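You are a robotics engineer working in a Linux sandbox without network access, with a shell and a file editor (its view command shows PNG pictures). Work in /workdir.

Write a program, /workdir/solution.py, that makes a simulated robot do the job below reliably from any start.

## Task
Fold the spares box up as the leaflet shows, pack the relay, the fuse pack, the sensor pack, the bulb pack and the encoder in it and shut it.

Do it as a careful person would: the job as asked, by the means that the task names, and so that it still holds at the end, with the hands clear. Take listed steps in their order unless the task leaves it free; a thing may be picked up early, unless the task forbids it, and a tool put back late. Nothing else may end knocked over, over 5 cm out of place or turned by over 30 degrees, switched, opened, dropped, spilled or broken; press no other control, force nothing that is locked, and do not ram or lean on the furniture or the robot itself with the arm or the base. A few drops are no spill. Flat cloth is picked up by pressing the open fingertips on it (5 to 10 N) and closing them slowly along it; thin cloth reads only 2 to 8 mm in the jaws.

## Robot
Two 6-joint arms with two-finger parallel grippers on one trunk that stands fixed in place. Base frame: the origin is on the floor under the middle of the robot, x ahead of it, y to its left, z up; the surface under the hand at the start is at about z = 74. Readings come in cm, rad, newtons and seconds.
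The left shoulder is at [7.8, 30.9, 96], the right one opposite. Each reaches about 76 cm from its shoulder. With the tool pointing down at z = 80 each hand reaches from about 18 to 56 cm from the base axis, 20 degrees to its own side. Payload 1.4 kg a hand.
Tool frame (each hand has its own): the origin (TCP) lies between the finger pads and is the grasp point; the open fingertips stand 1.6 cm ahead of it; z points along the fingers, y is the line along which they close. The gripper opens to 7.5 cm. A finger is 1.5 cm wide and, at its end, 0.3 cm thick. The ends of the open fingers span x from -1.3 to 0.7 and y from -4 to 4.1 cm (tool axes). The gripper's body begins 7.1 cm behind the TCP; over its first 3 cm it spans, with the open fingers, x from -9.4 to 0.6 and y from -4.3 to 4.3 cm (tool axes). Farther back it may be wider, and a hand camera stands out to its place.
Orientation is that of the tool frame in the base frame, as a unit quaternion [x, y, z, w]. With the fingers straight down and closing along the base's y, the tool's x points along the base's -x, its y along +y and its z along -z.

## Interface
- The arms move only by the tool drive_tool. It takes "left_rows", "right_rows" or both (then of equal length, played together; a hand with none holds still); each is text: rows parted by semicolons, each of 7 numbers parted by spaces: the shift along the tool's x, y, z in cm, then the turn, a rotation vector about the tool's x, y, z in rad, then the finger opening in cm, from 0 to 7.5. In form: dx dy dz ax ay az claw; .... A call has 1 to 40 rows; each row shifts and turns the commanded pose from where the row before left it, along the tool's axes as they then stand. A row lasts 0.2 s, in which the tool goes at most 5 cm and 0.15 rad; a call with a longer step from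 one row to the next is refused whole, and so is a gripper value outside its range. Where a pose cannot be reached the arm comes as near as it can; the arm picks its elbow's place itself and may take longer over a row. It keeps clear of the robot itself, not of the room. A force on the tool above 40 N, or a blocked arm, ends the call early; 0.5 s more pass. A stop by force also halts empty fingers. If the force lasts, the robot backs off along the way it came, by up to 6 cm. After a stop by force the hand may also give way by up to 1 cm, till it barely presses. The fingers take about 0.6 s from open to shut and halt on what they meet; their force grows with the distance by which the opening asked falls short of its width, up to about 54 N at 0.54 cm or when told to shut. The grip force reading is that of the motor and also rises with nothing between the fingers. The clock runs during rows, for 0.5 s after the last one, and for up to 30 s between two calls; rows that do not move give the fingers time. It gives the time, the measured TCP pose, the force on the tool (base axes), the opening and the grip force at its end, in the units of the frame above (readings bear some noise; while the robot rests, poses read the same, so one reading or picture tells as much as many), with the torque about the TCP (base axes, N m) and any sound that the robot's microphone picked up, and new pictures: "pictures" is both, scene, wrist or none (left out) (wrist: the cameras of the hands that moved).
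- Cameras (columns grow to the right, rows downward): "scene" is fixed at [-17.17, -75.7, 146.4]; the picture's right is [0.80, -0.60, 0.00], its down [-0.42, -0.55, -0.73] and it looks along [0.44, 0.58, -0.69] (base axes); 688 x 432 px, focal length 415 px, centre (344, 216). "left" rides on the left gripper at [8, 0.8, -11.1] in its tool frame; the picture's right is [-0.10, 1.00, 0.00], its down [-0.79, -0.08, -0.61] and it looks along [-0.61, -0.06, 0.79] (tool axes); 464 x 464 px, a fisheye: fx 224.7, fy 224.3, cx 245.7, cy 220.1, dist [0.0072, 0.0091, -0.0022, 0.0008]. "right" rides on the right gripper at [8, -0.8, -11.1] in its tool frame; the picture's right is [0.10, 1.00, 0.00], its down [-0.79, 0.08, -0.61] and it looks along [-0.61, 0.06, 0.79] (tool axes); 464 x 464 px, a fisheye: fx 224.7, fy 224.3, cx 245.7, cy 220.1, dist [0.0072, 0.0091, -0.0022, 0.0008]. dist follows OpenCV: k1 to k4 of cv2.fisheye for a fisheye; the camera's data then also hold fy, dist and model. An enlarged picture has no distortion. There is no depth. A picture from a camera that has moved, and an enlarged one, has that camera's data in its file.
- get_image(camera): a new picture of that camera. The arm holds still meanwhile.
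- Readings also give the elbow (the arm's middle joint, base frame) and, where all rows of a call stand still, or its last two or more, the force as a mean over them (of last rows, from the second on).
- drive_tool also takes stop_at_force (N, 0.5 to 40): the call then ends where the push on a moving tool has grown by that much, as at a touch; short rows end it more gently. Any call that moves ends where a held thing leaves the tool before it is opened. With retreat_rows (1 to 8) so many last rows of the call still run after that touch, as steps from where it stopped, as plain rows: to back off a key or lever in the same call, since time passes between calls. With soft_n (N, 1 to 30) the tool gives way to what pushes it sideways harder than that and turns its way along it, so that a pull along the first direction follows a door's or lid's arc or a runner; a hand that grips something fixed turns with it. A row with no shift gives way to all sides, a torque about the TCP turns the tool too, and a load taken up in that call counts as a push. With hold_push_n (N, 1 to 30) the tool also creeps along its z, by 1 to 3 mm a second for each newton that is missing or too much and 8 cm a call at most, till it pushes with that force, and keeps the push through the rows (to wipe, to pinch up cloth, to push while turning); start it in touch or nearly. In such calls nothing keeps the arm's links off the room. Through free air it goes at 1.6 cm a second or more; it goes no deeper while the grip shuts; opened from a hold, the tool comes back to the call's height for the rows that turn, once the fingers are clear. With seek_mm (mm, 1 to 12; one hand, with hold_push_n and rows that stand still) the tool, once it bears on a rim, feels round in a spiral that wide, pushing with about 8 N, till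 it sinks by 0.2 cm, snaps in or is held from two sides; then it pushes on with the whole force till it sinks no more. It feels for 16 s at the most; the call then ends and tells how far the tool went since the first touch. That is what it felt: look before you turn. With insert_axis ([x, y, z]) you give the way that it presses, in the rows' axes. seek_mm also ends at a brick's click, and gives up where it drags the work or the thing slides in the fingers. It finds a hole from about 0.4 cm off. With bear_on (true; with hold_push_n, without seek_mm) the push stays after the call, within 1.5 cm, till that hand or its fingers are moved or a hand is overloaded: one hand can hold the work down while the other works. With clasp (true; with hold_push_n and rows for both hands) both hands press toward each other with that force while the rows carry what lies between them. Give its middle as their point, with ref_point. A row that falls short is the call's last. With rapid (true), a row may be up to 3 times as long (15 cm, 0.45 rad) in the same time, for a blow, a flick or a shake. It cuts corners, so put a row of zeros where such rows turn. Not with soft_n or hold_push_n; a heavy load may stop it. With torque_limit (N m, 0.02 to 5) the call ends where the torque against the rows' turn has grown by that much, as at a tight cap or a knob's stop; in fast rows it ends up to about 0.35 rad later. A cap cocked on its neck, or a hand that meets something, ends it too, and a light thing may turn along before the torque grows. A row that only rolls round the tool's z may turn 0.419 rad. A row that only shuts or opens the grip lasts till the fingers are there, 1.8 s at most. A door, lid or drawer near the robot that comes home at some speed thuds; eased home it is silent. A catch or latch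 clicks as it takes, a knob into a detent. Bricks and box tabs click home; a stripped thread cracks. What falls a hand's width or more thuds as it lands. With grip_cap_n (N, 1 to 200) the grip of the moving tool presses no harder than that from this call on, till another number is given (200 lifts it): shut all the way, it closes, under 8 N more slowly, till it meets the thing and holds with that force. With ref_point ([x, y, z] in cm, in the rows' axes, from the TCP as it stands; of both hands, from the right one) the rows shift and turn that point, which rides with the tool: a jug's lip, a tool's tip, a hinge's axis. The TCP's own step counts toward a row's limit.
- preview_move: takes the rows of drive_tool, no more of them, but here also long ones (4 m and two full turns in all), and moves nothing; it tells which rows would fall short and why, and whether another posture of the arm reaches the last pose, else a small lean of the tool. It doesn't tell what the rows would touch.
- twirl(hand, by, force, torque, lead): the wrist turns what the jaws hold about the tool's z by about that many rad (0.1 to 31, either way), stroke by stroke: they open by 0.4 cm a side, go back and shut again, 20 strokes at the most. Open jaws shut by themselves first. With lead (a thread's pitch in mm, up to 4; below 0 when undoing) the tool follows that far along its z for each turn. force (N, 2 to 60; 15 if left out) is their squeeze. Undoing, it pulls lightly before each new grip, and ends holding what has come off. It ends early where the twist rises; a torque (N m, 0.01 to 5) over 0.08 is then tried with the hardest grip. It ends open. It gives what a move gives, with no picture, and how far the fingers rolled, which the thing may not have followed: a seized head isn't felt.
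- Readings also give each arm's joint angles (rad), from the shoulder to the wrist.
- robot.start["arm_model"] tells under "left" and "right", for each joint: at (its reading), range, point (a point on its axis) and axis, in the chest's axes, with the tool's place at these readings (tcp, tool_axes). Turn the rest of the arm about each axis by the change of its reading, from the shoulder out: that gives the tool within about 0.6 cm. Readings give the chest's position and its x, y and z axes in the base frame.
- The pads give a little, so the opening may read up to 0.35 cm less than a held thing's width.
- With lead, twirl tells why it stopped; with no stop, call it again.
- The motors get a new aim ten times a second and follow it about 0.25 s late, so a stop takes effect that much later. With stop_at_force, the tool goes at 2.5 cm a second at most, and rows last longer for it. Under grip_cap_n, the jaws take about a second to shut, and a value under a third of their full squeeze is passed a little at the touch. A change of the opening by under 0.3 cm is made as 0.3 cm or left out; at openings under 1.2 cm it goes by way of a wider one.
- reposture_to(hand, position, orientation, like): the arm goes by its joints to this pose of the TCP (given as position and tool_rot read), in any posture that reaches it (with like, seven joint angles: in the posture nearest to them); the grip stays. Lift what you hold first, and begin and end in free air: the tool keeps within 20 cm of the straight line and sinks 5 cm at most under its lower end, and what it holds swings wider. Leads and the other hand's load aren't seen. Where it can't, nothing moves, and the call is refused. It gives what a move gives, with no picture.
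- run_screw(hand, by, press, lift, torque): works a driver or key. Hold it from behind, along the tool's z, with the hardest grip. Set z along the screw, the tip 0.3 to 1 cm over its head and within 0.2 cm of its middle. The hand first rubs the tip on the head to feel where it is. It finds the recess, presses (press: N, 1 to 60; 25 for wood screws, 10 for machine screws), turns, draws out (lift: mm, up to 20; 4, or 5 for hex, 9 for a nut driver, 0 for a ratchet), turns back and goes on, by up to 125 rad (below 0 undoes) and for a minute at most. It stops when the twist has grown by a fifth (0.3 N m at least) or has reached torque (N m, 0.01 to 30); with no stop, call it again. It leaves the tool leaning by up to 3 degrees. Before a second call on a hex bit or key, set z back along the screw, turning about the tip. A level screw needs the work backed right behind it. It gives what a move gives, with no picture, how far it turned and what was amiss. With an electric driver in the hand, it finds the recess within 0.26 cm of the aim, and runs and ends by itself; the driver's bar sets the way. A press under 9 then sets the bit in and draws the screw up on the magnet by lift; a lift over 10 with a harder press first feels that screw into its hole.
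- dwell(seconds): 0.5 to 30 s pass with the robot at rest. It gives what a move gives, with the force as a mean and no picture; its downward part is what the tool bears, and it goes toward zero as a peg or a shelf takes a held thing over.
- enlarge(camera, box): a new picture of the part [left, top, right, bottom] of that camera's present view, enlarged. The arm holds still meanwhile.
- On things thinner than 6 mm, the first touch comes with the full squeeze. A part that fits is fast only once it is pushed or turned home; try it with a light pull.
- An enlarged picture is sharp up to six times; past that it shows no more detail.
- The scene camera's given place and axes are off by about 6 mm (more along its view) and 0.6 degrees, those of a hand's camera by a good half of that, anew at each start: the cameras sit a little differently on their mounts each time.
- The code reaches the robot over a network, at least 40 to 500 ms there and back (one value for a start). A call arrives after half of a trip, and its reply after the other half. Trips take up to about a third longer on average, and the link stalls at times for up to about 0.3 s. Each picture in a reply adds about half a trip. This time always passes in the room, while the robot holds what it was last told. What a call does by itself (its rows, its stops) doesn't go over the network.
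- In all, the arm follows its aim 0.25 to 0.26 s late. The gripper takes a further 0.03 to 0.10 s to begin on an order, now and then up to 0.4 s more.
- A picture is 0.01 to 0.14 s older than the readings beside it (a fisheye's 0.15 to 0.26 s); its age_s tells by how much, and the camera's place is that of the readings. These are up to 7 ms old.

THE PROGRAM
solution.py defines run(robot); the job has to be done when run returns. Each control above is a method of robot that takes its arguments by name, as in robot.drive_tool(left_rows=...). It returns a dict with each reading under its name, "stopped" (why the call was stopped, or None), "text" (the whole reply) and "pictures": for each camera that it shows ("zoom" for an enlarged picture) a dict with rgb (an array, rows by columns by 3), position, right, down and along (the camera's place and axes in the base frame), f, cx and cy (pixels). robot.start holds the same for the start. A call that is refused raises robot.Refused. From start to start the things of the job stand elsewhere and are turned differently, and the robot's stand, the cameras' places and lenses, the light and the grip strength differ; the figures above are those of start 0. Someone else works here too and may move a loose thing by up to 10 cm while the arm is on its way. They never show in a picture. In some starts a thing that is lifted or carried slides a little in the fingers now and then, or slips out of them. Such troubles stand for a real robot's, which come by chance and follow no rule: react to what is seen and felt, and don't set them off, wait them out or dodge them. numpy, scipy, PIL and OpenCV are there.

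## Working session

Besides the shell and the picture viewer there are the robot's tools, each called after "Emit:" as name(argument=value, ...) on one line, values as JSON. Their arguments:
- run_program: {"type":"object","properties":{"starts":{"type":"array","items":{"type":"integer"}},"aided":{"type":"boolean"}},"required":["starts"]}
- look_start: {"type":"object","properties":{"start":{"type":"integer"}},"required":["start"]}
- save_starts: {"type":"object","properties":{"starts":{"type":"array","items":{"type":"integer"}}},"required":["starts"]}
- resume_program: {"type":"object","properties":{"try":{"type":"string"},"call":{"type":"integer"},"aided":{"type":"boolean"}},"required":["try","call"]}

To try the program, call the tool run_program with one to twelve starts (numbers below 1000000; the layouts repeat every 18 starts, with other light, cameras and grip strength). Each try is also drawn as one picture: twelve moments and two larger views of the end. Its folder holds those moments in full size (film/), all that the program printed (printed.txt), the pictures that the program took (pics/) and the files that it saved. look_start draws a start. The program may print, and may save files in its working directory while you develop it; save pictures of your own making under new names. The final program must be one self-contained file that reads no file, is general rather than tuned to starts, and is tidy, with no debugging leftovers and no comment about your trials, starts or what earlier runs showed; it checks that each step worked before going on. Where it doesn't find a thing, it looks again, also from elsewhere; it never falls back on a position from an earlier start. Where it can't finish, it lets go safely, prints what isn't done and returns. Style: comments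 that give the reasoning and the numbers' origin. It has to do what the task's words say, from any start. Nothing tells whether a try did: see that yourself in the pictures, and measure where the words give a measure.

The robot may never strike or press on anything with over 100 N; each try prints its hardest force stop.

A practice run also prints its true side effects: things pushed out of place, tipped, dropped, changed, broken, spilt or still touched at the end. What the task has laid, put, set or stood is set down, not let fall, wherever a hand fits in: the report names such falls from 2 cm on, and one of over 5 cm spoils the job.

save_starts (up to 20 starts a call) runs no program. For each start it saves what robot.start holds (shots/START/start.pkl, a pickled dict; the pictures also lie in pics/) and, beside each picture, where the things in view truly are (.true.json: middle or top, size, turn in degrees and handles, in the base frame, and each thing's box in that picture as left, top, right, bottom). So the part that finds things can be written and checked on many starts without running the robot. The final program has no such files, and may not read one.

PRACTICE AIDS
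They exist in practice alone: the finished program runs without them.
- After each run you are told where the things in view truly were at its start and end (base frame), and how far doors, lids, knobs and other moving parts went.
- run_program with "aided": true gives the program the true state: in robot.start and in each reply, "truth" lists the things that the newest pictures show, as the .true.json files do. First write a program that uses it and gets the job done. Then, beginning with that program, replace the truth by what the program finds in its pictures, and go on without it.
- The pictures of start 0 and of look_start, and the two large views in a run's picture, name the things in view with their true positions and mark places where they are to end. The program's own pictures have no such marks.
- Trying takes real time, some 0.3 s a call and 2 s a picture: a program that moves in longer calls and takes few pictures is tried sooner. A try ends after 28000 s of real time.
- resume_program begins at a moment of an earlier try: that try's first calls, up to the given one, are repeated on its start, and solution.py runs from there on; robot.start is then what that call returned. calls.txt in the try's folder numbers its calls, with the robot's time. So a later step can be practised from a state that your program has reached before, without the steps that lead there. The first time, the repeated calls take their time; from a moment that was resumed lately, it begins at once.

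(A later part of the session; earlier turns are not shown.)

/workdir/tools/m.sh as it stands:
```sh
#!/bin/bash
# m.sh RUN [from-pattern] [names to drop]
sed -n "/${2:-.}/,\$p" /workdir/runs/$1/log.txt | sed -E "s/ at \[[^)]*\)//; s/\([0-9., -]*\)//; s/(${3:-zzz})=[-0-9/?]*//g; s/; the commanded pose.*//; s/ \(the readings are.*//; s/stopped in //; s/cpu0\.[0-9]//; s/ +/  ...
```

```bash
cd /workdir; cat dev3/hooks.py; for r in runs/049_start* runs/050_start*; do echo "== $r"; sed -n '/===== raising the front/,/Roll/p' $r/log.txt | grep -E "Fold|edge|bent|look" | sed -E 's/(R|L)(side|fe|be|wing)=[-0-9/?]*//g; s/ +/ /g' | cut -c1-200; done 2>/dev/null | head -130
```

```text
# ======================================================================== development hooks
import pickle, glob, os, time, traceback, builtins
np.set_printoptions(precision=2, suppress=True, linewidth=220)
_LOG=open('log.txt','w',buffering=1)
def print(*a,**k): builtins.print(*a,**k,file=_LOG)
SHORT={'front wall':'front','wall top':'top','inner wall':'inner','back wall':'back','lid flap':'flap','left lid wing':'left wing','right lid wing':'right wing'}
ABBR=lambda n:n.replace('right ','R').replace('left ','L').replace('front ear','fe').replace('back ear','be')
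class Spy:
    """counts the calls, keeps the truth"""
    def __init__(s, robot):
        s.ff=None; s._r=robot; s.start=robot.start; s.Refused=robot.Refused; s.n=0; s.truth={}; s.fresh={}; s.t=0; s.lastpic=-1; s.note(robot.start)
    def note(s, r):
        s.t=r.get('time_s',s.t)
        if r.get('pictures'): s.lastpic=s.n
        if r.get('truth'):
            s.fresh={t['name']:t for t in r['truth']}; s.truth.update(s.fresh)
        for l in r.get('text','').split('\n'):
            if l and not re.match(r'(left_|right_|(left|right) joints allow|stops so far|time_s|chest|picture|truth|stopped)',l): print('   [%d] %s'%(s.n,l[:170]))
        if r.get('stopped'): print('   [%d] STOP %s'%(s.n,r['stopped'][:170]),s.ff,r.get('left_force'),r.get('right_force'))
        s.ff=(r.get('left_force'),r.get('right_force'))
    def __getattr__(s, k):
        f=getattr(s._r,k)
        def g(**kw):
            r=f(**kw); s.n+=1; s.note(r); return r
        return g
    def angles(s, fresh=True):
        return {SHORT.get(n[11:],n[11:]):t['now'] for n,t in (s.fresh if fresh else s.truth).items() if n.startswith('spares box ') and 'now' in t}
    def base(s):
        t=s.truth.get('spares box'); return t and (*t['centre'],t['yaw'],t['tilt'])
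    def item(s, item):
        t=s.truth.get(item.name)
        return 'at %s %.0f true %s'%(item.T[:2,3].round(1),heading(item.T),t and (*t['centre'],t['yaw'],t.get('tilt'),'' if item.name in s.fresh else 'old'))
    def say(s, tag=''):
        print('  T[%d %.0fs] %s'%(s.n,s.t,tag), s.base(), ' '.join('%s=%.0f'%(ABBR(n),a) for n,a in s.angles().items() if abs(a)>.7))
def plain(o):
    if isinstance(o,(Hands,Arm,Room,Box,Job,Item,Planner)): return ('#obj',type(o).__name__,plain({k:v for k,v in o.__dict__.items() if not(k=='robot' or k=='hands' and isinstance(o,Planner))}))
    if isinstance(o,View): return None
    if isinstance(o,Counter): return o
    if isinstance(o,dict): return {k:plain(v) for k,v in o.items() if k not in('pictures','truth')}
    if isinstance(o,list): return [plain(v) for v in o]
    return o
def save(job, tag):
    H=job.hands;spy=H.robot
    pickle.dump((spy.n,spy.t,tag,H.now['left_joint angles'],H.now['right_joint angles'],spy.truth,plain(job)),open('ck_%d_%s.pkl'%(spy.n,tag),'wb'))
    print('CK',spy.n,tag,'%.0fs'%spy.t)
def build(o):
    if isinstance(o,tuple) and len(o)==3 and isinstance(o[0],str) and o[0]=='#obj':
        x=object.__new__(globals()[o[1]]); x.__dict__.update(build(o[2])); return x
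    if isinstance(o,Counter): return o
    if isinstance(o,dict): return {k:build(v) for k,v in o.items()}
    if isinstance(o,list): return [build(v) for v in o]
    return o
def revive(c,spy):
    old=build(c[6]);job=Job(spy)
    job.hands.__dict__.update(old.hands.__dict__);job.planner.spurned=list(old.planner.spurned)
    job.__dict__.update({k:v for k,v in old.__dict__.items() if k not in('hands','planner','tried')})
    return job
def restore(spy):
    st=spy.start; best=None
    for f in sorted(glob.glob('/workdir/runs/*/ck_*_s[0-9].pkl'),reverse=True)[:900]:
        c=pickle.load(open(f,'rb'))
        d=abs(c[1]-st['time_s'])*.01+norm(np.array(c[3])-st['left_joint angles'])+norm(np.array(c[4])-st['right_joint angles'])
        if best is None or d<best[0]: best=(d,f,c)
    d,f,c=best; print('restored',f,'%.3f'%d)
    job=revive(c,spy);job.hands.now.update(st); spy.n=c[0]; spy.truth={**c[5],**spy.truth}
    return job,int(c[2][1:])
def room_picture(H,name):
    r=H.room;im=np.zeros(GRID.shape,np.uint8);im[r.inland>0]=(160,90,60);im[r.things]=(0,200,0);im[r.to_tall==0]=(255,255,255)
    for P,col in ((H.box.cloud(),(0,200,255)),(H.litter(),(0,0,255))):
        c=np.clip(np.round((P[:,:2]-CORNER)/CELL).astype(int),0,[219,319]);im[c[:,0],c[:,1]]=col
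    if name: cv2.imwrite(name,im[::-1,::-1])
    return im[::-1,::-1]
def _tell(s,way,tag):
    H=s.hands;h=way.hand;spy=H.robot;op=H.opening(h)
    M=inv(s.box.base@way.frame)@H.pose(h)
    print('     %s: in'%tag,apply(M,way.finger(op,-1)),'out',apply(M,way.finger(op,1)),'tilt %.1f op %.2f g%.0f'%(atan(M[0,2],-M[2,2]),op,H.now[h+'_gripper_force']),'F',np.round(H.now[h+'_force']).astype(int))
    if way.name=='back' and spy.start.get('truth'):
        H.call('get_image',camera='scene');spy.say()
Job.tell=_tell
_look=Job.look
def look(s,h,ranges={},slack=1.5,rival=None,sure=True):
    before=s.box;spy=s.hands.robot;t0=time.process_time()
    ok=_look(s,h,ranges,slack,rival,sure);H=s.hands;b=s.box;t=spy.angles(False)
    pickle.dump(dict(pic=dict(H.now['pictures'][h]),T=H.arm[h].camera(H.joints(h)),base=before.base,angles=before.angles,ranges=ranges,slack=slack,rival=rival,truth=t,fresh=spy.angles(),tbase=spy.base(),after=(b.base,b.angles),
        balls=[H.arm[k].balls(H.joints(k),H.opening(k)) for k in HANDS],h=h),open('look_%03d.pkl'%spy.n,'wb'))
    D=inv(before.base)@b.base
    print('  look[%d %.0fs]'%(spy.n,spy.t),h[0],'ok' if ok else 'BAD','d',D[:3,3],'%.1f'%heading(D),'at',b.base[:2,3].round(1),'%.0f'%heading(b.base),'true',spy.base(),' '.join('%s=%.0f/%s'%(ABBR(n),b[n],'%.0f'%t[n]+('' if n in spy.angles() else '?') if n in t else '?') for n in NAMES if abs(b[n])>1 or abs(t.get(n,0))>1),'cpu%.1f'%(time.process_time()-t0))
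    return ok
Job.look=look
def begin(robot):
    spy=Spy(robot)
    if robot.start['time_s']>0: return restore(spy)
    return Job(spy),0
def proceed(job,first,last=99):
    for k,(name,step) in list(enumerate(job.steps()))[first:last]:
        print('=====',name);t0=time.process_time()
        step()
        if k==0:
            room_picture(job.hands,'room.png')
            for i in job.hands.loose: print('  ',i.name,job.hands.robot.item(i))
        save(job,'s%d'%(k+1));print('   cpu %.0f'%(time.process_time()-t0))
def run(robot):
    job,k=begin(robot)
    try:
        proceed(job,k);print('ALL DONE');builtins.print('ALL DONE',job.hands.clicks)
    except Exception as e: print(traceback.format_exc()[-1500:]);builtins.print('FAILED',repr(e))
    try: job.hands.retire()
    except Exception as e: print(traceback.format_exc()[-1500:])
    print('END %.0fs'%job.hands.robot.t)
== runs/049_start0
('Fold', 'top', -1, 49, 'right', 1, -15) None cost 2.8
 look[273 660s] r ok d [-0.48 0.02 0.01] -0.1 at [ 36.1 -22.1] -173 true (35.4, -23.2, 74.2, -175.0, 0) cpu0.3
 edge 6.90: in [-1.32 0.52 0.04] out [ 5.5 0.52 -0.18] tilt -1.9 op 6.82 g12 F [-1 -1 28]
 bent: in [-0.96 0.41 -0.02] out [2.64 0.39 3.96] tilt 47.8 op 5.37 g17 F [-1 2 24]
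 look[284 696s] r ok d [0.37 0.69 0.03] -0.4 at [ 35.9 -22.8] -173 true (35.1, -24.0, 74.2, -175.0, 0) top=16/22 inner=13/2 cpu0.7
== runs/049_start1
('Fold', 'top', 0, 49, 'right', 1, 0) None cost 2.2
 look[289 704s] r ok d [-0.02 0.05 -0.03] -0.2 at [ 43.7 -17.4] -159 true (44.0, -18.0, 74.1, -160.0, 0) cpu0.3
 edge 6.90: in [-1.31 0.38 -0.36] out [ 5.54 0.33 -0.6 ] tilt -2.1 op 6.86 g12 F [-1 -1 26]
 bent: in [-2.72 -0.97 -0.51] out [ 1.12 -0.31 2.66] tilt 39.7 op 5.02 g0 F [-11 -2 32]
 look[300 739s] r ok d [-2.57 0.56 -0.05] 1.6 at [ 46.3 -17. ] -157 true (46.6, -17.8, 74.1, -158.0, 0) top=2/2 inner=4/-1 cpu0.8
('Fold', 'top', 0, 49, 'right', 1, 0) None cost 2.3
 edge 6.90: in [-1.28 0.09 -0.29] out [ 5.51 0.02 -0.54] tilt -2.1 op 6.80 g11 F [-2 -1 26]
 bent: in [-1.68 0.9 -0.36] out [1.69 0.72 3.16] tilt 46.3 op 4.88 g0 F [-5 1 27]
 look[311 777s] r ok d [-0.08 0.51 0.03] -0.2 at [ 46.6 -17.4] -158 true (46.8, -18.3, 74.2, -159.0, 0) top=4/1 inner=-2/-1 cpu0.9
 look[314 784s] r ok d [-0.04 0.23 -0.02] -0.2 at [ 46.7 -17.6] -158 true (46.8, -18.3, 74.2, -159.0, 0) top=1/1 inner=-2/-1? cpu0.6
('Fold', 'top', 1, 49, 'right', 1, -15) None cost 4.0
 look[316 791s] r ok d [ 0.02 -0.2 0.01] 0.1 at [ 46.6 -17.5] -158 true (46.8, -18.3, 74.2, -159.0, 0) top=2/1 inner=-2/-1 cpu0.3
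 edge 6.90: in [-1.05 0.9 -0.23] out [ 5.64 0.93 -0.45] tilt -1.8 op 6.70 g10 F [-1 0 28]
 bent: in [-0.76 0.56 -0.25] out [2.76 0.52 3.69] tilt 48.1 op 5.28 g20 F [-4 1 26]
 look[327 827s] r ok d [ 0.12 0.77 -0.01] -0.5 at [ 46.8 -18.2] -158 true (47.0, -19.1, 74.2, -159.0, 0) top=16/22 inner=10/-1 cpu0.8
== runs/049_start10
('Fold', 'top', 1, 42, 'left', 1, -15) None cost 4.6
 look[272 683s] l ok d [ 0.09 0.07 -0.09] 0.2 at [ 33.8 -15.4] 144 true (35.9, -15.0, 74.2, 145.0, 0) cpu0.2
 edge 6.90: in [-1.23 0.83 -0.78] out [ 5.49 0.81 -1.01] tilt -2.0 op 6.72 g9 F [ 1 -2 24]
 bent: in [-1.04 0.52 -0.63] out [3.03 0.37 2.92] tilt 40.7 op 5.40 g4 F [ 0 5 24]
 look[283 717s] l ok d [ 0.1 -0.33 0.05] -0.1 at [ 33.9 -15.1] 144 true (36.0, -14.7, 74.2, 145.0, 0) top=11/18 inner=7/-1 cpu0.9
('Fold', 'top', 1, 42, 'left', 1, -15) None cost 3.7
 edge 6.90: in [-1.89 1.06 -0.79] out [ 4.74 1.02 -0.98] tilt -1.8 op 6.64 g11 F [ 3 -1 22]
 bent: in [-1.02 0.63 -0.62] out [2.77 0.5 2.5 ] tilt 39.1 op 4.91 g4 F [ 0 5 24]
 look[295 753s] l ok d [ 0.02 0.05 -0.02] 0.1 at [ 33.8 -15.1] 144 true (35.9, -14.8, 74.2, 145.0, 0) top=18/28 inner=13/1 cpu0.8
== runs/049_start11
('Fold', 'top', 1, 49, 'right', 1, -15) None cost 3.4
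 look[337 778s] r ok d [-0.31 0.32 0.05] -0.4 at [ 42.9 -17.7] -173 true (43.0, -17.7, 74.1, -173.0, 0) cpu0.2
 edge 6.90: in [-1.36 0.59 -0.16] out [ 5.61 0.57 -0.39] tilt -1.9 op 6.97 g11 F [-1 -1 28]
 bent: in [-1.11 0.69 -0.34] out [2.62 0.57 3.64] tilt 46.5 op 5.46 g21 F [-3 3 26]
 look[348 812s] r ok d [ 0.08 0.71 -0.01] -1.3 at [ 42.9 -18.4] -174 true (43.0, -18.6, 74.2, -175.0, 0) top=17/22 inner=12/2 cpu0.7
== runs/049_start12
 plan: here None there 3.8 ('Fold', 'top', 1, 49, 'right', 1, -15)
 look[305 819s] r ok d [ 0.5 0.2 -0. ] 0.1 at [36.5 -9.9] -179 true (36.9, -11.0, 74.2, 178.0, 0) cpu0.3
 look[314 835s] r ok d [-0.34 -0.71 -0.03] 0.5 at [ 40.9 -14.5] -159 true (41.1, -15.8, 74.1, -160.0, 0) cpu0.4
('Fold', 'top', 1, 49, 'right', 1, -15) None cost 3.0
 look[316 841s] r ok d [-0.09 -0.15 -0.07] -0.1 at [ 41. -14.3] -159 true (41.1, -15.8, 74.1, -160.0, 0) cpu0.3
 edge 6.90: in [-0.95 0.44 0.12] out [ 5.55 0.41 -0.11] tilt -2.1 op 6.50 g9 F [-2 -4 28]
 bent: in [-0.36 0.58 0.02] out [3.06 0.52 3.73] tilt 47.1 op 5.05 g0 F [-3 4 25]
 look[328 881s] r ok d [-0.23 0.46 0.06] -0.1 at [ 41.4 -14.7] -159 true (41.4, -16.1, 74.2, -161.0, 0) top=11/14 inner=5/0 cpu0.9
('Fold', 'top', 1, 49, 'right', 1, -15) None cost 2.2
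 edge 6.90: in [-2.07 0.6 -0.09] out [ 4.72 0.65 -0.28] tilt -1.5 op 6.80 g8 F [-3 2 28]
 bent: in [-0.93 0.47 -0.2 ] out [2.33 0.5 3.25] tilt 46.8 op 4.75 g0 F [-2 5 26]
 look[341 923s] r ok d [ 0.96 1.89 -0.03] -1.9 at [ 41.1 -16.8] -161 true (41.1, -18.2, 74.2, -163.0, 0) top=17/24 inner=12/1 cpu0.8
== runs/049_start2
 plan: here None there 3.7 ('Fold', 'top', 1, 49, 'right', 1, -15)
 look[268 670s] r ok d [ 0.1 0.01 -0.01] -0.1 at [42.3 -2.5] -144 true (41.1, -2.1, 74.1, -144.0, 0) cpu0.3
 look[277 683s] r ok d [0.18 0.08 0.01] 0.1 at [44. -5.2] -145 true (42.7, -4.7, 74.2, -144.0, 0) cpu0.3
('Fold', 'top', 0, 49, 'right', 1, -15) None cost 3.5
 look[279 689s] r ok d [-0.05 -0.1 -0.11] -0.0 at [43.9 -5.1] -145 true (42.7, -4.7, 74.2, -144.0, 0) cpu0.3
 edge 6.90: in [-1.53 0.8 -0.03] out [ 5.01 0.84 -0.62] tilt -5.1 op 6.57 g12 F [ 0 0 28]
 bent: in [-1.5 0.77 -0.08] out [2.44 0.7 3.91] tilt 45.2 op 5.61 g12 F [-1 -3 28]
 look[290 724s] r ok d [0.44 0.08 0.04] 0.2 at [43.6 -5.4] -145 true (42.3, -5.0, 74.1, -144.0, 0) top=18/27 inner=13/-1 cpu0.7
== runs/049_start4
 plan: here None there 4.2 ('Fold', 'top', 1, 49, 'right', 1, -15)
 look[288 674s] r ok d [-0.23 0.02 0.02] 0.4 at [ 31.9 -19.9] 145 true (32.2, -21.3, 74.1, 142.0, 0) cpu0.4
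 look[297 686s] r ok d [-0.31 -0.26 0.12] 0.4 at [ 38.4 -27.3] -173 true (37.9, -29.0, 74.2, -176.0, 0) cpu0.5
('Fold', 'top', 1, 49, 'right', 1, -15) None cost 2.8
 look[299 691s] r ok d [ 0.45 -0.22 -0.22] -0.3 at [ 37.9 -27.1] -173 true (37.9, -29.0, 74.2, -176.0, 0) cpu0.3
 edge 6.90: in [-1.04 0.82 -0.25] out [ 5.61 0.8 -0.49] tilt -2.2 op 6.66 g10 F [-1 -2 31]
 bent: in [-0.44 0.54 -0.08] out [2.81 0.49 3.79] tilt 49.8 op 5.05 g0 F [ 0 8 25]
 look[310 726s] r ok d [0.58 1.88 0.03] -1.1 at [ 37.6 -29.1] -174 true (37.3, -30.9, 74.2, -177.0, 0) top=10/17 inner=12/1 cpu0.8
('Fold', 'top', 1, 49, 'right', 1, 0) None cost 1.4
 edge 6.90: in [-1.91 -0.11 -0.01] out [ 4.9 -0.11 -0.06] tilt -0.4 op 6.81 g8 F [-1 2 26]
 bent: in [-1.5 0.14 0.2 ] out [2.03 0.39 3.05] tilt 39.0 op 4.54 g0 F [-9 5 29]
 look[323 759s] r ok d [-1.18 1.06 0.03] 4.7 at [ 38.8 -30. ] -169 true (38.7, -31.9, 74.2, -173.0, 0) top=15/24 inner=16/2 cpu0.8
== runs/049_start5
('Fold', 'top', 1, 49, 'left', 1, -15) None cost 3.2
 look[300 723s] l ok d [ 0.06 0.28 -0.1 ] -0.6 at [34.6 -7.1] 144 true (34.5, -7.7, 74.1, 144.0, 0) cpu0.3
 edge 6.90: in [-1.18 0.7 -0.37] out [ 5.58 0.65 -0.56] tilt -1.7 op 6.76 g9 F [ 0 0 26]
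 bent: in [-0.59 0.26 -0.22] out [2.84 0.21 3.67] tilt 48.5 op 5.19 g2 F [ 2 6 25]
 look[311 758s] l ok d [-0.08 1.13 0.06] 0.4 at [34. -8.1] 145 true (33.6, -8.8, 74.2, 144.0, 0) top=16/21 inner=10/2 cpu0.8
== runs/049_start6
 plan: here None there 5.1 ('Fold', 'top', 1, 42, 'left', 1, -15)
 look[260 578s] r ok d [-0.28 -0.13 0. ] 0.2 at [ 32.3 -12.4] -153 true (32.7, -12.5, 74.1, -153.0, 0) cpu0.3
 look[269 590s] r ok d [ 0.15 0.31 -0.01] 0.7 at [ 34.6 -10.3] 160 true (35.1, -10.2, 74.2, 160.0, 0) cpu0.3
('Fold', 'top', 1, 42, 'left', 1, -15) None cost 3.6
 look[272 598s] l ok d [ 0. -0.17 -0. ] -0.3 at [ 34.7 -10.2] 159 true (35.1, -10.2, 74.2, 160.0, 0) cpu0.3
 edge 6.90: in [-0.91 0.97 -0.72] out [ 5.89 0.95 -0.85] tilt -1.1 op 6.80 g10 F [-3 1 28]
 bent: in [-0.66 0.65 -0.43] out [3.19 0.5 3.04] tilt 41.6 op 5.18 g0 F [ 3 -3 25]
 look[283 633s] l ok d [ 0.02 -0.3 0.05] 0.2 at [34.8 -9.9] 160 true (35.2, -10.0, 74.2, 160.0, 0) top=10/13 inner=5/0 cpu0.8
('Fold', 'top', 1, 42, 'left', 1, -15) None cost 2.7
 edge 6.90: in [-1.27 0.33 -0.39] out [ 5.5 0.29 -0.28] tilt 0.9 op 6.77 g14 F [-1 3 26]
 bent: in [-0.39 0.32 -0.31] out [3.4 0.18 3.07] tilt 41.4 op 5.08 g0 F [-1 8 19]
 look[295 668s] l ok d [ 0.13 -0.02 0.02] 0.6 at [34.7 -9.8] 160 true (35.0, -9.9, 74.2, 161.0, 0) top=12/16 inner=6/1 cpu0.7
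('Fold', 'top', 1, 42, 'left', 1, -15) None cost 2.8
 edge 6.90: in [-1.53 0.85 -0.54] out [ 5.07 0.86 -0.64] tilt -0.8 op 6.60 g14 F [-2 3 26]
 bent: in [-0.82 0.68 -0.39] out [2.81 0.6 2.79] tilt 41.0 op 4.82 g0 F [ 3 -4 24]
 look[310 706s] l ok d [ 0.14 0.08 -0.06] -0.1 at [34.5 -9.9] 160 true (34.9, -9.9, 74.2, 160.0, 0) top=15/23 inner=11/2 cpu0.9
== runs/049_start7
('Fold', 'top', 0, 49, 'right', 1, -15) None cost 3.9
 look[262 679s] r ok d [-0.03 0.14 0.08] -0.5 at [ 36.4 -12.3] -173 true (36.0, -12.7, 74.2, -174.0, 0) cpu0.3
 edge 6.90: in [-1.23 0.68 -0.04] out [ 5.5 0.66 -0.31] tilt -2.3 op 6.73 g9 F [-1 -1 29]
 bent: in [-1.36 0.91 -0.56] out [2.29 0.79 3.48] tilt 47.5 op 5.44 g12 F [-3 2 26]
 look[272 716s] r ok d [0.03 0.55 0.05] -1.0 at [ 36.5 -12.8] -174 true (36.1, -13.4, 74.2, -176.0, 0) top=19/20 inner=12/7 cpu0.6
== runs/049_start8
('Fold', 'top', 1, 49, 'left', 1, -15) None cost 3.4
 look[277 632s] l ok d [-0.15 0.34 -0.07] -0.3 at [36.5 -9.8] 145 true (36.4, -10.2, 74.1, 144.0, 0) cpu0.3
 edge 6.90: in [-1.28 0.7 -0.58] out [ 5.64 0.67 -0.75] tilt -1.5 op 6.92 g13 F [-2 2 26]
 bent: in [-0.86 0.5 -0.41] out [2.74 0.37 3.56] tilt 47.5 op 5.36 g3 F [ 2 1 22]
 look[288 666s] l ok d [ 0.05 1.04 -0.02] 0.4 at [ 35.9 -10.6] 145 true (35.7, -11.2, 74.2, 144.0, 0) top=15/22 inner=14/2 cpu0.7
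== runs/049_start9
 plan: here None there 4.2 ('Fold', 'top', 1, 42, 'left', 1, -15)
 look[269 641s] r ok d [ 0.08 -0.01 0.03] -0.1 at [34.9 -5.1] -165 true (35.6, -4.8, 74.1, -164.0, 0) cpu0.3
 look[278 652s] r ok d [ 0.15 -0.16 -0.02] 0.2 at [37.8 -5. ] 166 true (38.5, -4.6, 74.1, 167.0, 0) cpu0.3
('Fold', 'top', 1, 42, 'left', 1, -15) None cost 3.2
 look[281 661s] l ok d [-0.19 0.09 -0.04] -0.1 at [37.9 -5.1] 166 true (38.5, -4.6, 74.1, 167.0, 0) cpu0.3
 edge 6.90: in [-0.71 0.59 -0.48] out [ 5.95 0.62 -0.61] tilt -1.1 op 6.66 g11 F [-2 1 26]
 bent: in [-0.64 0.37 -0.16] out [3.55 0.28 3.32] tilt 39.5 op 5.45 g3 F [-2 5 25]
 look[292 694s] l ok d [ 0.03 -0.4 0.05] -0.1 at [38. -4.7] 166 true (38.5, -4.3, 74.2, 167.0, 0) top=12/16 inner=8/2 cpu0.9
('Fold', 'top', 1, 42, 'left', 1, -15) None cost 2.5
 edge 6.90: in [-1.59 0.79 -0.47] out [ 5.09 0.75 -0.57] tilt -0.9 op 6.68 g14 F [-1 2 26]
 bent: in [-0.83 0.45 -0.21] out [2.95 0.37 2.93] tilt 39.5 op 4.91 g6 F [-2 5 26]
 look[303 728s] l ok d [0.02 0.06 0.03] 0.2 at [38. -4.8] 166 true (38.5, -4.3, 74.2, 167.0, 0) top=18/26 inner=16/5 cpu0.6
== runs/050_start1
('Fold', 'top', 1, 49, 'right', 1, -15) None cost 2.8
 look[288 753s] r ok d [-0.06 -0.04 -0.01] -0.2 at [ 43.8 -17.5] -159 true (44.0, -18.2, 74.1, -160.0, 0) cpu0.3
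 edge 6.90: in [-0.56 0.62 -0.14] out [ 5.41 0.59 -0.37] tilt -2.2 op 5.97 g5 F [-3 -2 22]
 bent: in [-0.27 0.58 -0.2 ] out [2.92 0.53 3.46] tilt 48.7 op 4.85 g0 F [-1 8 18]
 look[301 788s] r ok d [ 0.7 1.72 -0.04] -1.0 at [ 43.8 -19.3] -160 true (44.0, -20.2, 74.2, -161.0, 0) top=9/11 inner=9/4 cpu0.9
('Fold', 'top', 1, 49, 'right', 1, -15) None cost 2.1
 edge 6.90: in [-1.85 0.65 -0.3 ] out [ 4.74 0.67 -0.44] tilt -1.1 op 6.60 g9 F [ 0 3 28]
 bent: in [-0.81 0.2 -0.26] out [2.22 0.24 3.01] tilt 47.3 op 4.46 g0 F [-3 6 26]
```

```bash
cd /workdir; for r in runs/050_start*; do echo "== $r"; sed -n '/===== raising the front/,/Roll/p' $r/log.txt | grep -E "Fold|edge|bent|look.*top" | sed -E 's/(R|L)(side|fe|be|wing)=[-0-9/?]*//g; s/ +/ /g; s/ at \[.*\) / /; s/cpu.*//; s/None cost.*//' | cut -c1-200; done 2>/dev/null | tail -n +5 | head -90
```

```text
 look[301 788s] r ok d [ 0.7 1.72 -0.04] -1.0 top=9/11 inner=9/4 
('Fold', 'top', 1, 49, 'right', 1, -15) 
 edge 6.90: in [-1.85 0.65 -0.3 ] out [ 4.74 0.67 -0.44] tilt -1.1 op 6.60 g9 F [ 0 3 28]
 bent: in [-0.81 0.2 -0.26] out [2.22 0.24 3.01] tilt 47.3 op 4.46 g0 F [-3 6 26]
 look[314 829s] r ok d [ 0.88 1.97 -0.02] -0.9 top=14/19 inner=14/6 
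== runs/050_start11
== runs/050_start12
 plan: here None there 4.2 ('Fold', 'top', 0, 42, 'right', 1, -15)
('Fold', 'top', 1, 49, 'right', 1, -15) 
 edge 6.90: in [-1.11 0.81 -0.14] out [ 5.68 0.82 -0.36] tilt -1.8 op 6.80 g7 F [-1 -3 28]
 bent: in [-0.71 0.41 0.01] out [2.69 0.38 3.75] tilt 47.7 op 5.05 g0 F [-2 3 28]
 look[254 728s] r ok d [-0.16 1.3 -0. ] -0.0 top=12/17 inner=9/1 
('Fold', 'top', 1, 49, 'right', 1, -15) 
 edge 6.90: in [-2.02 0.74 -0.14] out [ 4.78 0.75 -0.32] tilt -1.5 op 6.80 g9 F [-4 2 28]
 bent: in [-1.24 0.41 0.16] out [2.44 0.4 3.51] tilt 42.2 op 4.98 g7 F [ 2 0 26]
 look[266 765s] r ok d [0.01 1.11 0.06] 0.4 top=21/28 inner=15/3 
== runs/050_start13
 plan: here None there 4.0 ('Fold', 'top', 0, 42, 'right', 1, -15)
('Fold', 'top', -1, 49, 'right', 1, -15) 
 edge 6.90: in [-1.13 0.57 -0.2 ] out [ 5.71 0.56 -0.42] tilt -1.8 op 6.85 g9 F [ 0 -2 27]
 bent: in [-1.03 0.24 -0.06] out [2.58 0.16 3.85] tilt 47.1 op 5.33 g4 F [ 0 3 24]
 look[329 897s] r ok d [-0.2 0.5 0.06] 0.1 top=14/5 inner=20/26 
== runs/050_start14
 plan: here None there 3.9 ('Fold', 'top', 0, 49, 'right', 1, -15)
('Fold', 'top', 0, 42, 'right', 1, 0) 
 edge 6.90: in [-1.06 0.36 -0.61] out [ 5.55 0.36 -0.87] tilt -2.3 op 6.61 g12 F [ 2 1 24]
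 bent: in [-0.98 0.45 -0.62] out [3.5 0.46 2.84] tilt 37.7 op 5.66 g8 F [-3 3 25]
 look[557 1294s] r ok d [-0.03 -0.25 0.02] 0.2 top=16/16 inner=7/3 
('Fold', 'top', 0, 49, 'right', 1, -15) 
 look[559 1297s] r ok d [0.11 0.03 0.07] 0.2 top=16/16 inner=7/3 
 edge 6.90: in [-1.84 0.92 -0.58] out [ 4.62 0.92 -0.67] tilt -0.8 op 6.46 g14 F [-1 3 23]
 bent: in [-1.29 0.87 -0.46] out [2.3 0.83 2.81] tilt 42.3 op 4.86 g8 F [-2 6 20]
 look[570 1330s] r ok d [ 0. 0.83 -0.04] -0.1 top=22/28 inner=15/5 
== runs/050_start15
 plan: here None there 4.9 ('Fold', 'top', 1, 42, 'left', 1, -15)
('Fold', 'top', 1, 42, 'left', 1, -15) 
 edge 6.90: in [-0.96 0.72 -0.11] out [ 5.71 0.73 -0.27] tilt -1.4 op 6.67 g13 F [-2 2 29]
 bent: in [-1. 0.57 0.14] out [3.36 0.53 3.67] tilt 38.8 op 5.61 g7 F [ 0 2 28]
 look[381 878s] l ok d [ 0.03 -0.34 0.02] 0.3 top=7/10 inner=13/10 
('Fold', 'top', 1, 42, 'left', 1, -15) 
 edge 6.90: in [-1.8 0.82 -0.17] out [ 5.1 0.81 -0.32] tilt -1.2 op 6.90 g12 F [-3 2 27]
 bent: in [-1.61 0.63 0.13] out [2.14 0.57 3.32] tilt 40.2 op 4.92 g7 F [-6 4 29]
 look[392 913s] l ok d [-0.01 -0.23 0. ] 0.3 top=20/13 inner=32/38 
== runs/050_start16
 plan: here None there 3.5 ('Fold', 'top', 0, 49, 'right', 1, -15)
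('Fold', 'top', 1, 49, 'right', 1, -15) 
 edge 6.90: in [-0.67 0.94 -0.26] out [ 5.83 0.99 -0.45] tilt -1.6 op 6.50 g8 F [ 0 -1 29]
 bent: in [-0.28 0.5 0.09] out [3.05 0.43 3.74] tilt 47.4 op 4.93 g0 F [-3 2 29]
 look[319 747s] r ok d [-0.01 1.14 0. ] 1.1 top=10/14 inner=6/0 
('Fold', 'top', 1, 49, 'right', 1, -15) 
 edge 6.90: in [-1.78 0.7 -0.22] out [ 5.04 0.73 -0.35] tilt -1.0 op 6.82 g8 F [-4 0 28]
 bent: in [-0.49 0.5 0.11] out [2.58 0.46 3.51] tilt 47.7 op 4.58 g0 F [-4 3 25]
 look[332 784s] r ok d [-0.22 1.82 -0.01] 0.7 top=16/23 inner=12/1 
== runs/050_start17
 plan: here None there 4.9 ('Fold', 'top', 1, 49, 'left', 1, -15)
('Fold', 'top', 1, 49, 'left', 1, -15) 
 edge 6.90: in [-0.68 0.86 -0.64] out [ 6.02 0.9 -0.78] tilt -1.1 op 6.70 g10 F [-2 -1 27]
 bent: in [-0.33 0.64 -0.43] out [2.95 0.51 3.49] tilt 49.8 op 5.11 g0 F [ 3 4 26]
 look[285 700s] l ok d [-0.45 1.65 0.07] 2.1 top=13/16 inner=6/0 
('Fold', 'top', 1, 49, 'left', 1, -15) 
 edge 6.90: in [-1.38 0.82 -0.64] out [ 5.17 0.79 -0.58] tilt 0.5 op 6.55 g10 F [-1 3 25]
 bent: in [-0.71 0.56 -0.5 ] out [2.18 0.43 2.81] tilt 48.5 op 4.40 g0 F [ 0 8 24]
 look[299 739s] l ok d [-0.41 1.99 0.01] 1.4 top=21/22 inner=13/11 
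== runs/050_start23
 plan: here None there 4.9 ('Fold', 'top', 1, 49, 'left', 1, -15)
('Fold', 'top', 1, 49, 'left', 1, -15) 
 edge 6.90: in [-1.09 0.94 -0.35] out [ 5.77 0.9 -0.52] tilt -1.5 op 6.86 g10 F [-2 0 27]
 bent: in [-0.69 0.68 -0.26] out [2.73 0.56 3.45] tilt 47.0 op 5.05 g0 F [ 2 5 25]
 look[335 771s] l ok d [-0.43 0.61 0.07] 0.2 top=12/15 inner=6/1 
('Fold', 'top', 1, 49, 'left', 1, -15) 
 edge 6.90: in [-1.66 1. -0.51] out [ 4.94 0.95 -0.58] tilt -0.8 op 6.60 g13 F [-1 3 27]
 bent: in [-0.76 0.58 -0.3 ] out [2.32 0.5 3.1 ] tilt 47.6 op 4.59 g0 F [ 1 7 26]
 look[348 808s] l ok d [ 0.11 1.36 -0.01] 0.9 top=18/23 inner=10/2 
== runs/050_start27
 plan: here None there 3.7 ('Fold', 'top', 0, 49, 'right', 1, -15)
('Fold', 'top', 0, 49, 'right', 1, -15) 
 edge 6.90: in [-0.78 0.72 -0.34] out [ 5.71 0.73 -0.52] tilt -1.5 op 6.49 g12 F [ 0 1 27]
 bent: in [ 0.02 0.82 -0.17] out [3.34 0.75 3.61] tilt 48.5 op 5.03 g0 F [-4 5 23]
 look[295 694s] r ok d [ 0.2 -0.02 -0. ] 0.5 top=7/13 inner=7/1 
('Fold', 'top', 0, 49, 'right', 1, -15) 
 edge 6.90: in [-1.64 0.81 -0.38] out [ 5.05 0.89 -0.52] tilt -1.0 op 6.70 g13 F [-1 4 27]
 bent: in [-0.82 0.74 -0.27] out [2.37 0.69 3.3 ] tilt 48.1 op 4.79 g0 F [ 1 2 24]
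 look[310 733s] r ok d [0.15 1.3 0.01] -0.3 top=16/26 inner=14/2 
== runs/050_start3
 plan: here None there 4.0 ('Fold', 'top', 1, 49, 'left', 1, -15)
('Fold', 'top', 1, 49, 'left', 1, -15) 
 edge 6.90: in [-1.09 1.1 -0.41] out [ 5.79 1.06 -0.61] tilt -1.8 op 6.89 g12 F [ 1 -1 28]
 bent: in [-0.92 0.49 0.06] out [2.66 0.39 4.11] tilt 48.3 op 5.41 g12 F [ 1 0 24]
 look[286 678s] l ok d [-0.44 0.35 0.02] 1.3 top=15/24 inner=20/4 
== runs/050_start6
```

```bash
cd /workdir; tools/m.sh 050_start13 "raising the front" 'Rbe|Lbe' | sed -n 1,75p
```

```text
===== raising the front wall and locking it over the ears
 plan: here None there 4.0 ('Fold', 'top', 0, 42, 'right', 1, -15)
draw ('Hold', 'right side', 'right', 3, -1, 0, 0.0, 2.2, 0) [ 42.5 -17.5] -145
 look[308 840s] r ok d [-0.21 0.07 -0. ] 0.2 Rside=79/78 Rfe=96/96 Lside=78/78 Lfe=86/86 
 look[316 854s] r ok d [0.24 0.17 0.08] 0.4 Rside=80/84 Rfe=97/96 Lside=78/78 Lfe=86/85 
('Fold', 'top', -1, 49, 'right', 1, -15) None cost 2.9
 look[318 860s] r ok d [-0.01 0.06 -0.2 ] 0.1 Rside=82/84 Rfe=96/96 Lside=79/78 Lfe=85/85 
 edge 6.90: in [-1.13 0.57 -0.2 ] out [ 5.71 0.56 -0.42] tilt -1.8 op 6.85 g9 F [ 0 -2 27]
 bent: in [-1.03 0.24 -0.06] out [2.58 0.16 3.85] tilt 47.1 op 5.33 g4 F [ 0 3 24]
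 look[329 897s] r ok d [-0.2 0.5 0.06] 0.1 top=14/5 inner=20/26 Rside=84/84 Rfe=95/96 Lside=79/78 Lfe=85/85 
 plan: here None there 4.5 ('Roll', 2, -50, 'left', 1, 0)
draw ('Hold', 'right side', 'right', 3, -1, 0, 0.0, 2.2, 0) [ 38. -12.5] -166
 look[331 907s] r ok d [ 0.32 -0.03 0.1 ] 0.2 top=14/5 inner=20/26? Rside=86/84 Rfe=95/96 Lside=78/78 Lfe=86/85? 
 look[340 923s] r ok d [0.24 0. 0.06] 0.1 top=14/5 inner=20/26? Rside=89/84 Rfe=95/96 Lside=78/78 Lfe=86/85 
('Roll', 2, -50, 'left', 1, 0) ('Hold', 'right side', 'right', 3, 1, -36, 18.0, 2.2, 11) cost 3.7
 look[342 928s] r ok d [-0.14 -0.17 -0.07] -0.2 top=14/5 inner=20/26? Rside=88/84 Rfe=96/96 Lside=79/78 Lfe=86/85 
('Roll', 2, -50, 'left', 1, 0) ('Hold', 'right side', 'right', 3, 1, -36, 18.0, 2.2, 11) cost 3.7
 look[351 950s] r ok d [-0.39 0.45 -0.09] 0.1 top=14/5 inner=20/26 Rside=86/84 Rfe=96/96 Lside=84/86? Lfe=85/85 
 look[356 958s] l ok d [ 0.93 -0.06 -0.09] -1.0 top=12/5 inner=18/26 Rside=87/91 Rfe=96/96 Lside=86/86? Lfe=85/85 
 swayed: in [0.27 0.33 1.97] out [0.49 0.33 1.93] tilt -10.4 op 0.22 g52 F [ 3 -1 15]
 under: in [8.35 0.05 1.47] out [8.35 0.05 1.47] tilt -50.8 op 0.00 g36 F [0 3 2]
 up: in [0.93 0.2 7.91] out [5.67 0.21 2.29] tilt -49.9 op 7.36 g0 F [-3 4 2]
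 righted: in [-0.26 0.35 2.08] out [-0.04 0.35 2.07] tilt -1.2 op 0.22 g52 F [-3 0 17]
 up: in [-2.18 0.11 8.42] out [2.11 0.05 3.88] tilt -46.7 op 6.25 g0 F [-5 6 1]
 goal 55 at 55 lag 0.1 off [0.12 0.48 0.42] fw 0.1 op 5.3 g0
 goal 76 at 73 lag 0.2 off [0.04 0.42 0.35] fw 0.4 op 4.8 g2
 goal 95 at 92 lag 0.3 off [0.06 0.14 0.27] fw 0.7 op 4.4 g1
 goal 113 at 113 lag -0.6 off [ 0.02 -0.27 -0.58] fw -0.1 op 4.0 g0
 goal 134 at 134 lag -0.2 off [ 0.11 0.03 -0.33] fw -0.3 op 3.1 g1
 goal 156 at 153 lag 0.2 off [-0.01 0.18 0.06] fw -0.1 op 2.4 g8
 [372] STOP row 1 (left hand): the held thing left the tool
 goal 162 at 159 lag 0.2 off [-0.03 0.14 0.13] fw 0.1 op 2.0 g4
 squeeze -8 1.6 0 200: in [-1.26 -0. 2.45] out [-0.19 -0. 2.32] tilt -7.2 op 1.07 g43 F [ 4 -1 6]
 squeeze 0 1.6 0 200: in [-1.06 0.01 2.31] out [-0.21 0.01 2.3 ] tilt -0.6 op 0.85 g32 F [-5 9 4]
 squeeze 0 0.5 20 10: in [-0.83 0.1 1.85] out [0.02 0.09 1.85] tilt 0.2 op 0.85 g30 F [-1 3 27]
 squeeze 0 0.5 20 6: in [-0.83 0.1 1.85] out [0.02 0.09 1.85] tilt 0.2 op 0.85 g31 F [ 0 3 28]
 squeeze 0 0.5 14 40: in [-0.9 0.04 1.98] out [-0.09 0.04 1.98] tilt -0.0 op 0.81 g40 F [ 2 2 22]
 squeeze 8 0.5 14 40: in [-0.92 0.04 1.93] out [0.07 0.05 2.06] tilt 7.1 op 1.00 g47 F [-6 13 20]
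 squeeze 0 0.8 0 20: in [-1.06 0.05 2.16] out [-0.21 0.04 2.16] tilt 0.3 op 0.85 g20 F [ 4 -1 8]
 look[390 1024s] r ok d [ 0.01 -0.1 0.22] -0.1 front=52/52 top=46/33 inner=65/74 Rside=86/84 Rfe=96/90 Lside=87/86 Lfe=85/86 cpu2.5
 FAILED the front wall springs open
 look[392 1030s] r ok d [-0.09 0.23 0. ] -0.4 front=51/52 top=49/33 inner=65/74 Rside=86/84 Rfe=96/90 Lside=87/86 Lfe=85/86 cpu2.8
('Roll', -2, -50, 'left', 1, -15) ('Hold', 'right side', 'right', 3, 1, -36, 18.0, 2.2, 11) cost 4.7
('Roll', -2, -50, 'left', 1, -15) ('Hold', 'right side', 'right', 3, 1, -36, 18.0, 2.2, 11) cost 4.7
 look[395 1043s] r ok d [-0.23 0.15 -0.01] 0.9 front=50/52 top=46/33 inner=63/74 Rside=86/84 Rfe=96/90 Lside=88/86 Lfe=85/86 
 look[399 1051s] l ok d [ 0.56 -0.18 -0.13] -0.6 front=50/52 top=46/33 inner=63/74 Rside=87/91 Rfe=96/90 Lside=89/86 Lfe=85/85 
 swayed: in [0.46 0.4 2. ] out [0.67 0.4 1.96] tilt -10.6 op 0.22 g52 F [ 4 1 14]
 under: in [-0.17 0.15 6.76] out [2.19 0.07 3.73] tilt -52.4 op 3.85 g0 F [-2 4 2]
 up: in [-2.56 -0.07 5.48] out [ 0.4 -0.08 3.02] tilt -39.8 op 3.85 g1 F [-1 5 0]
 righted: in [-0.15 0.22 2.1 ] out [0.07 0.22 2.1 ] tilt -0.8 op 0.22 g52 F [-3 -1 19]
 up: in [-3.29 -0.02 3.81] out [0.32 0.03 2.5 ] tilt -19.8 op 3.85 g1 F [-2 5 2]
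 goal 136 at 136 lag -0.4 off [ 0.13 -0.03 -0.52] fw -0.5 op 3.1 g1
 goal 158 at 158 lag -0.0 off [ 0.16 0.14 -0.43] fw -0.5 op 2.2 g2
 goal 161 at 161 lag -0.0 off [ 0.06 0.09 -0.33] fw -0.5 op 1.9 g1
 squeeze -8 1.6 0 200: in [-1.17 -0.01 2.16] out [-0.11 -0.03 2.02] tilt -7.7 op 1.07 g52 F [ 5 -6 2]
 squeeze 0 1.6 0 200: in [-0.94 0.13 1.92] out [-0.13 0.12 1.91] tilt -1.0 op 0.81 g43 F [-4 8 1]
 squeeze 0 0.5 20 10: in [-0.81 0.43 -0.07] out [ 0.12 0.43 -0.06] tilt 0.4 op 0.93 g10 F [ 0 1 17]
 squeeze 0 0.5 20 6: in [-0.8 0.43 -0.16] out [ 0.09 0.42 -0.15] tilt 0.4 op 0.89 g9 F [ 0 2 17]
 squeeze 0 0.5 14 40: in [-0.82 0.29 -0.02] out [-0.01 0.29 -0.01] tilt 0.2 op 0.81 g52 F [ 0 1 13]
 squeeze 8 0.5 14 40: in [-1.25 -0.05 -0.08] out [-0.26 -0.06 0.02] tilt 5.6 op 1.00 g52 F [-6 15 12]
 squeeze 0 0.8 0 20: in [-1.32 -0.16 0.27] out [-0.43 -0.17 0.26] tilt -1.0 op 0.89 g20 F [ 5 -5 -3]
 look[425 1101s] l BAD d [0. 0. 0.] -0.0 front=50/52 top=46/34 inner=63/74 Rside=87/84 Rfe=96/90 Lside=89/86 Lfe=85/86 cpu1.8
 look[428 1112s] r ok d [ 0.07 -0.04 0.15] -0.9 front=51/52? top=53/34 inner=63/74 Rside=86/84 Rfe=96/90? Lside=88/86 Lfe=85/86? cpu1.9
 FAILED the front wall springs open
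 look[430 1116s] r ok d [-0.03 0.01 -0.02] -0.0 front=51/52? top=52/34 inner=64/74 Rside=85/84 Rfe=96/90? Lside=88/86 Lfe=85/86? cpu2.4
('Roll', -2, -42, 'left', -1, -15) ('Hold', 'left side', 'right', 3, -1, 36, 18.0, 2.2, 11) cost 6.8
('Roll', -2, -42, 'left', -1, -15) ('Hold', 'left side', 'right', 3, -1, 36, 18.0, 2.2, 11) cost 6.8
 look[433 1135s] r ok d [-0.46 -1.35 0.03] -0.0 front=53/52 top=54/34 inner=66/74 Rside=84/84? Rfe=96/90 Lside=91/86 Lfe=85/86 
 look[439 1145s] l ok d [-0.05 1.16 -0.07] -0.1 front=52/52 top=53/34 inner=66/74 Rside=85/84? Rfe=96/90 Lside=91/90 Lfe=85/87 
 swayed: in [0.31 0.76 1.51] out [0.52 0.76 1.47] tilt -11.2 op 0.22 g53 F [-10 3 16]
 under: in [-0.76 -0. 7.54] out [ 1.85 -0.15 4.86] tilt -46.4 op 3.74 g0 F [-3 5 4]
 up: in [-4.13 0.04 7.59] out [-1.04 -0.12 5.05] tilt -40.1 op 4.00 g0 F [-7 9 8]
 righted: in [-0.06 0.51 1.5 ] out [0.16 0.51 1.5 ] tilt -0.9 op 0.22 g52 F [ 5 3 15]
 up: in [-4.67 0.03 6.38] out [-0.96 -0.02 4.89] tilt -22.2 op 4.00 g0 F [-6 9 12]
 goal 137 at 116 lag 2.5 off [-0.02 1.13 2.51] fw 3.0 op 3.3 g0
```

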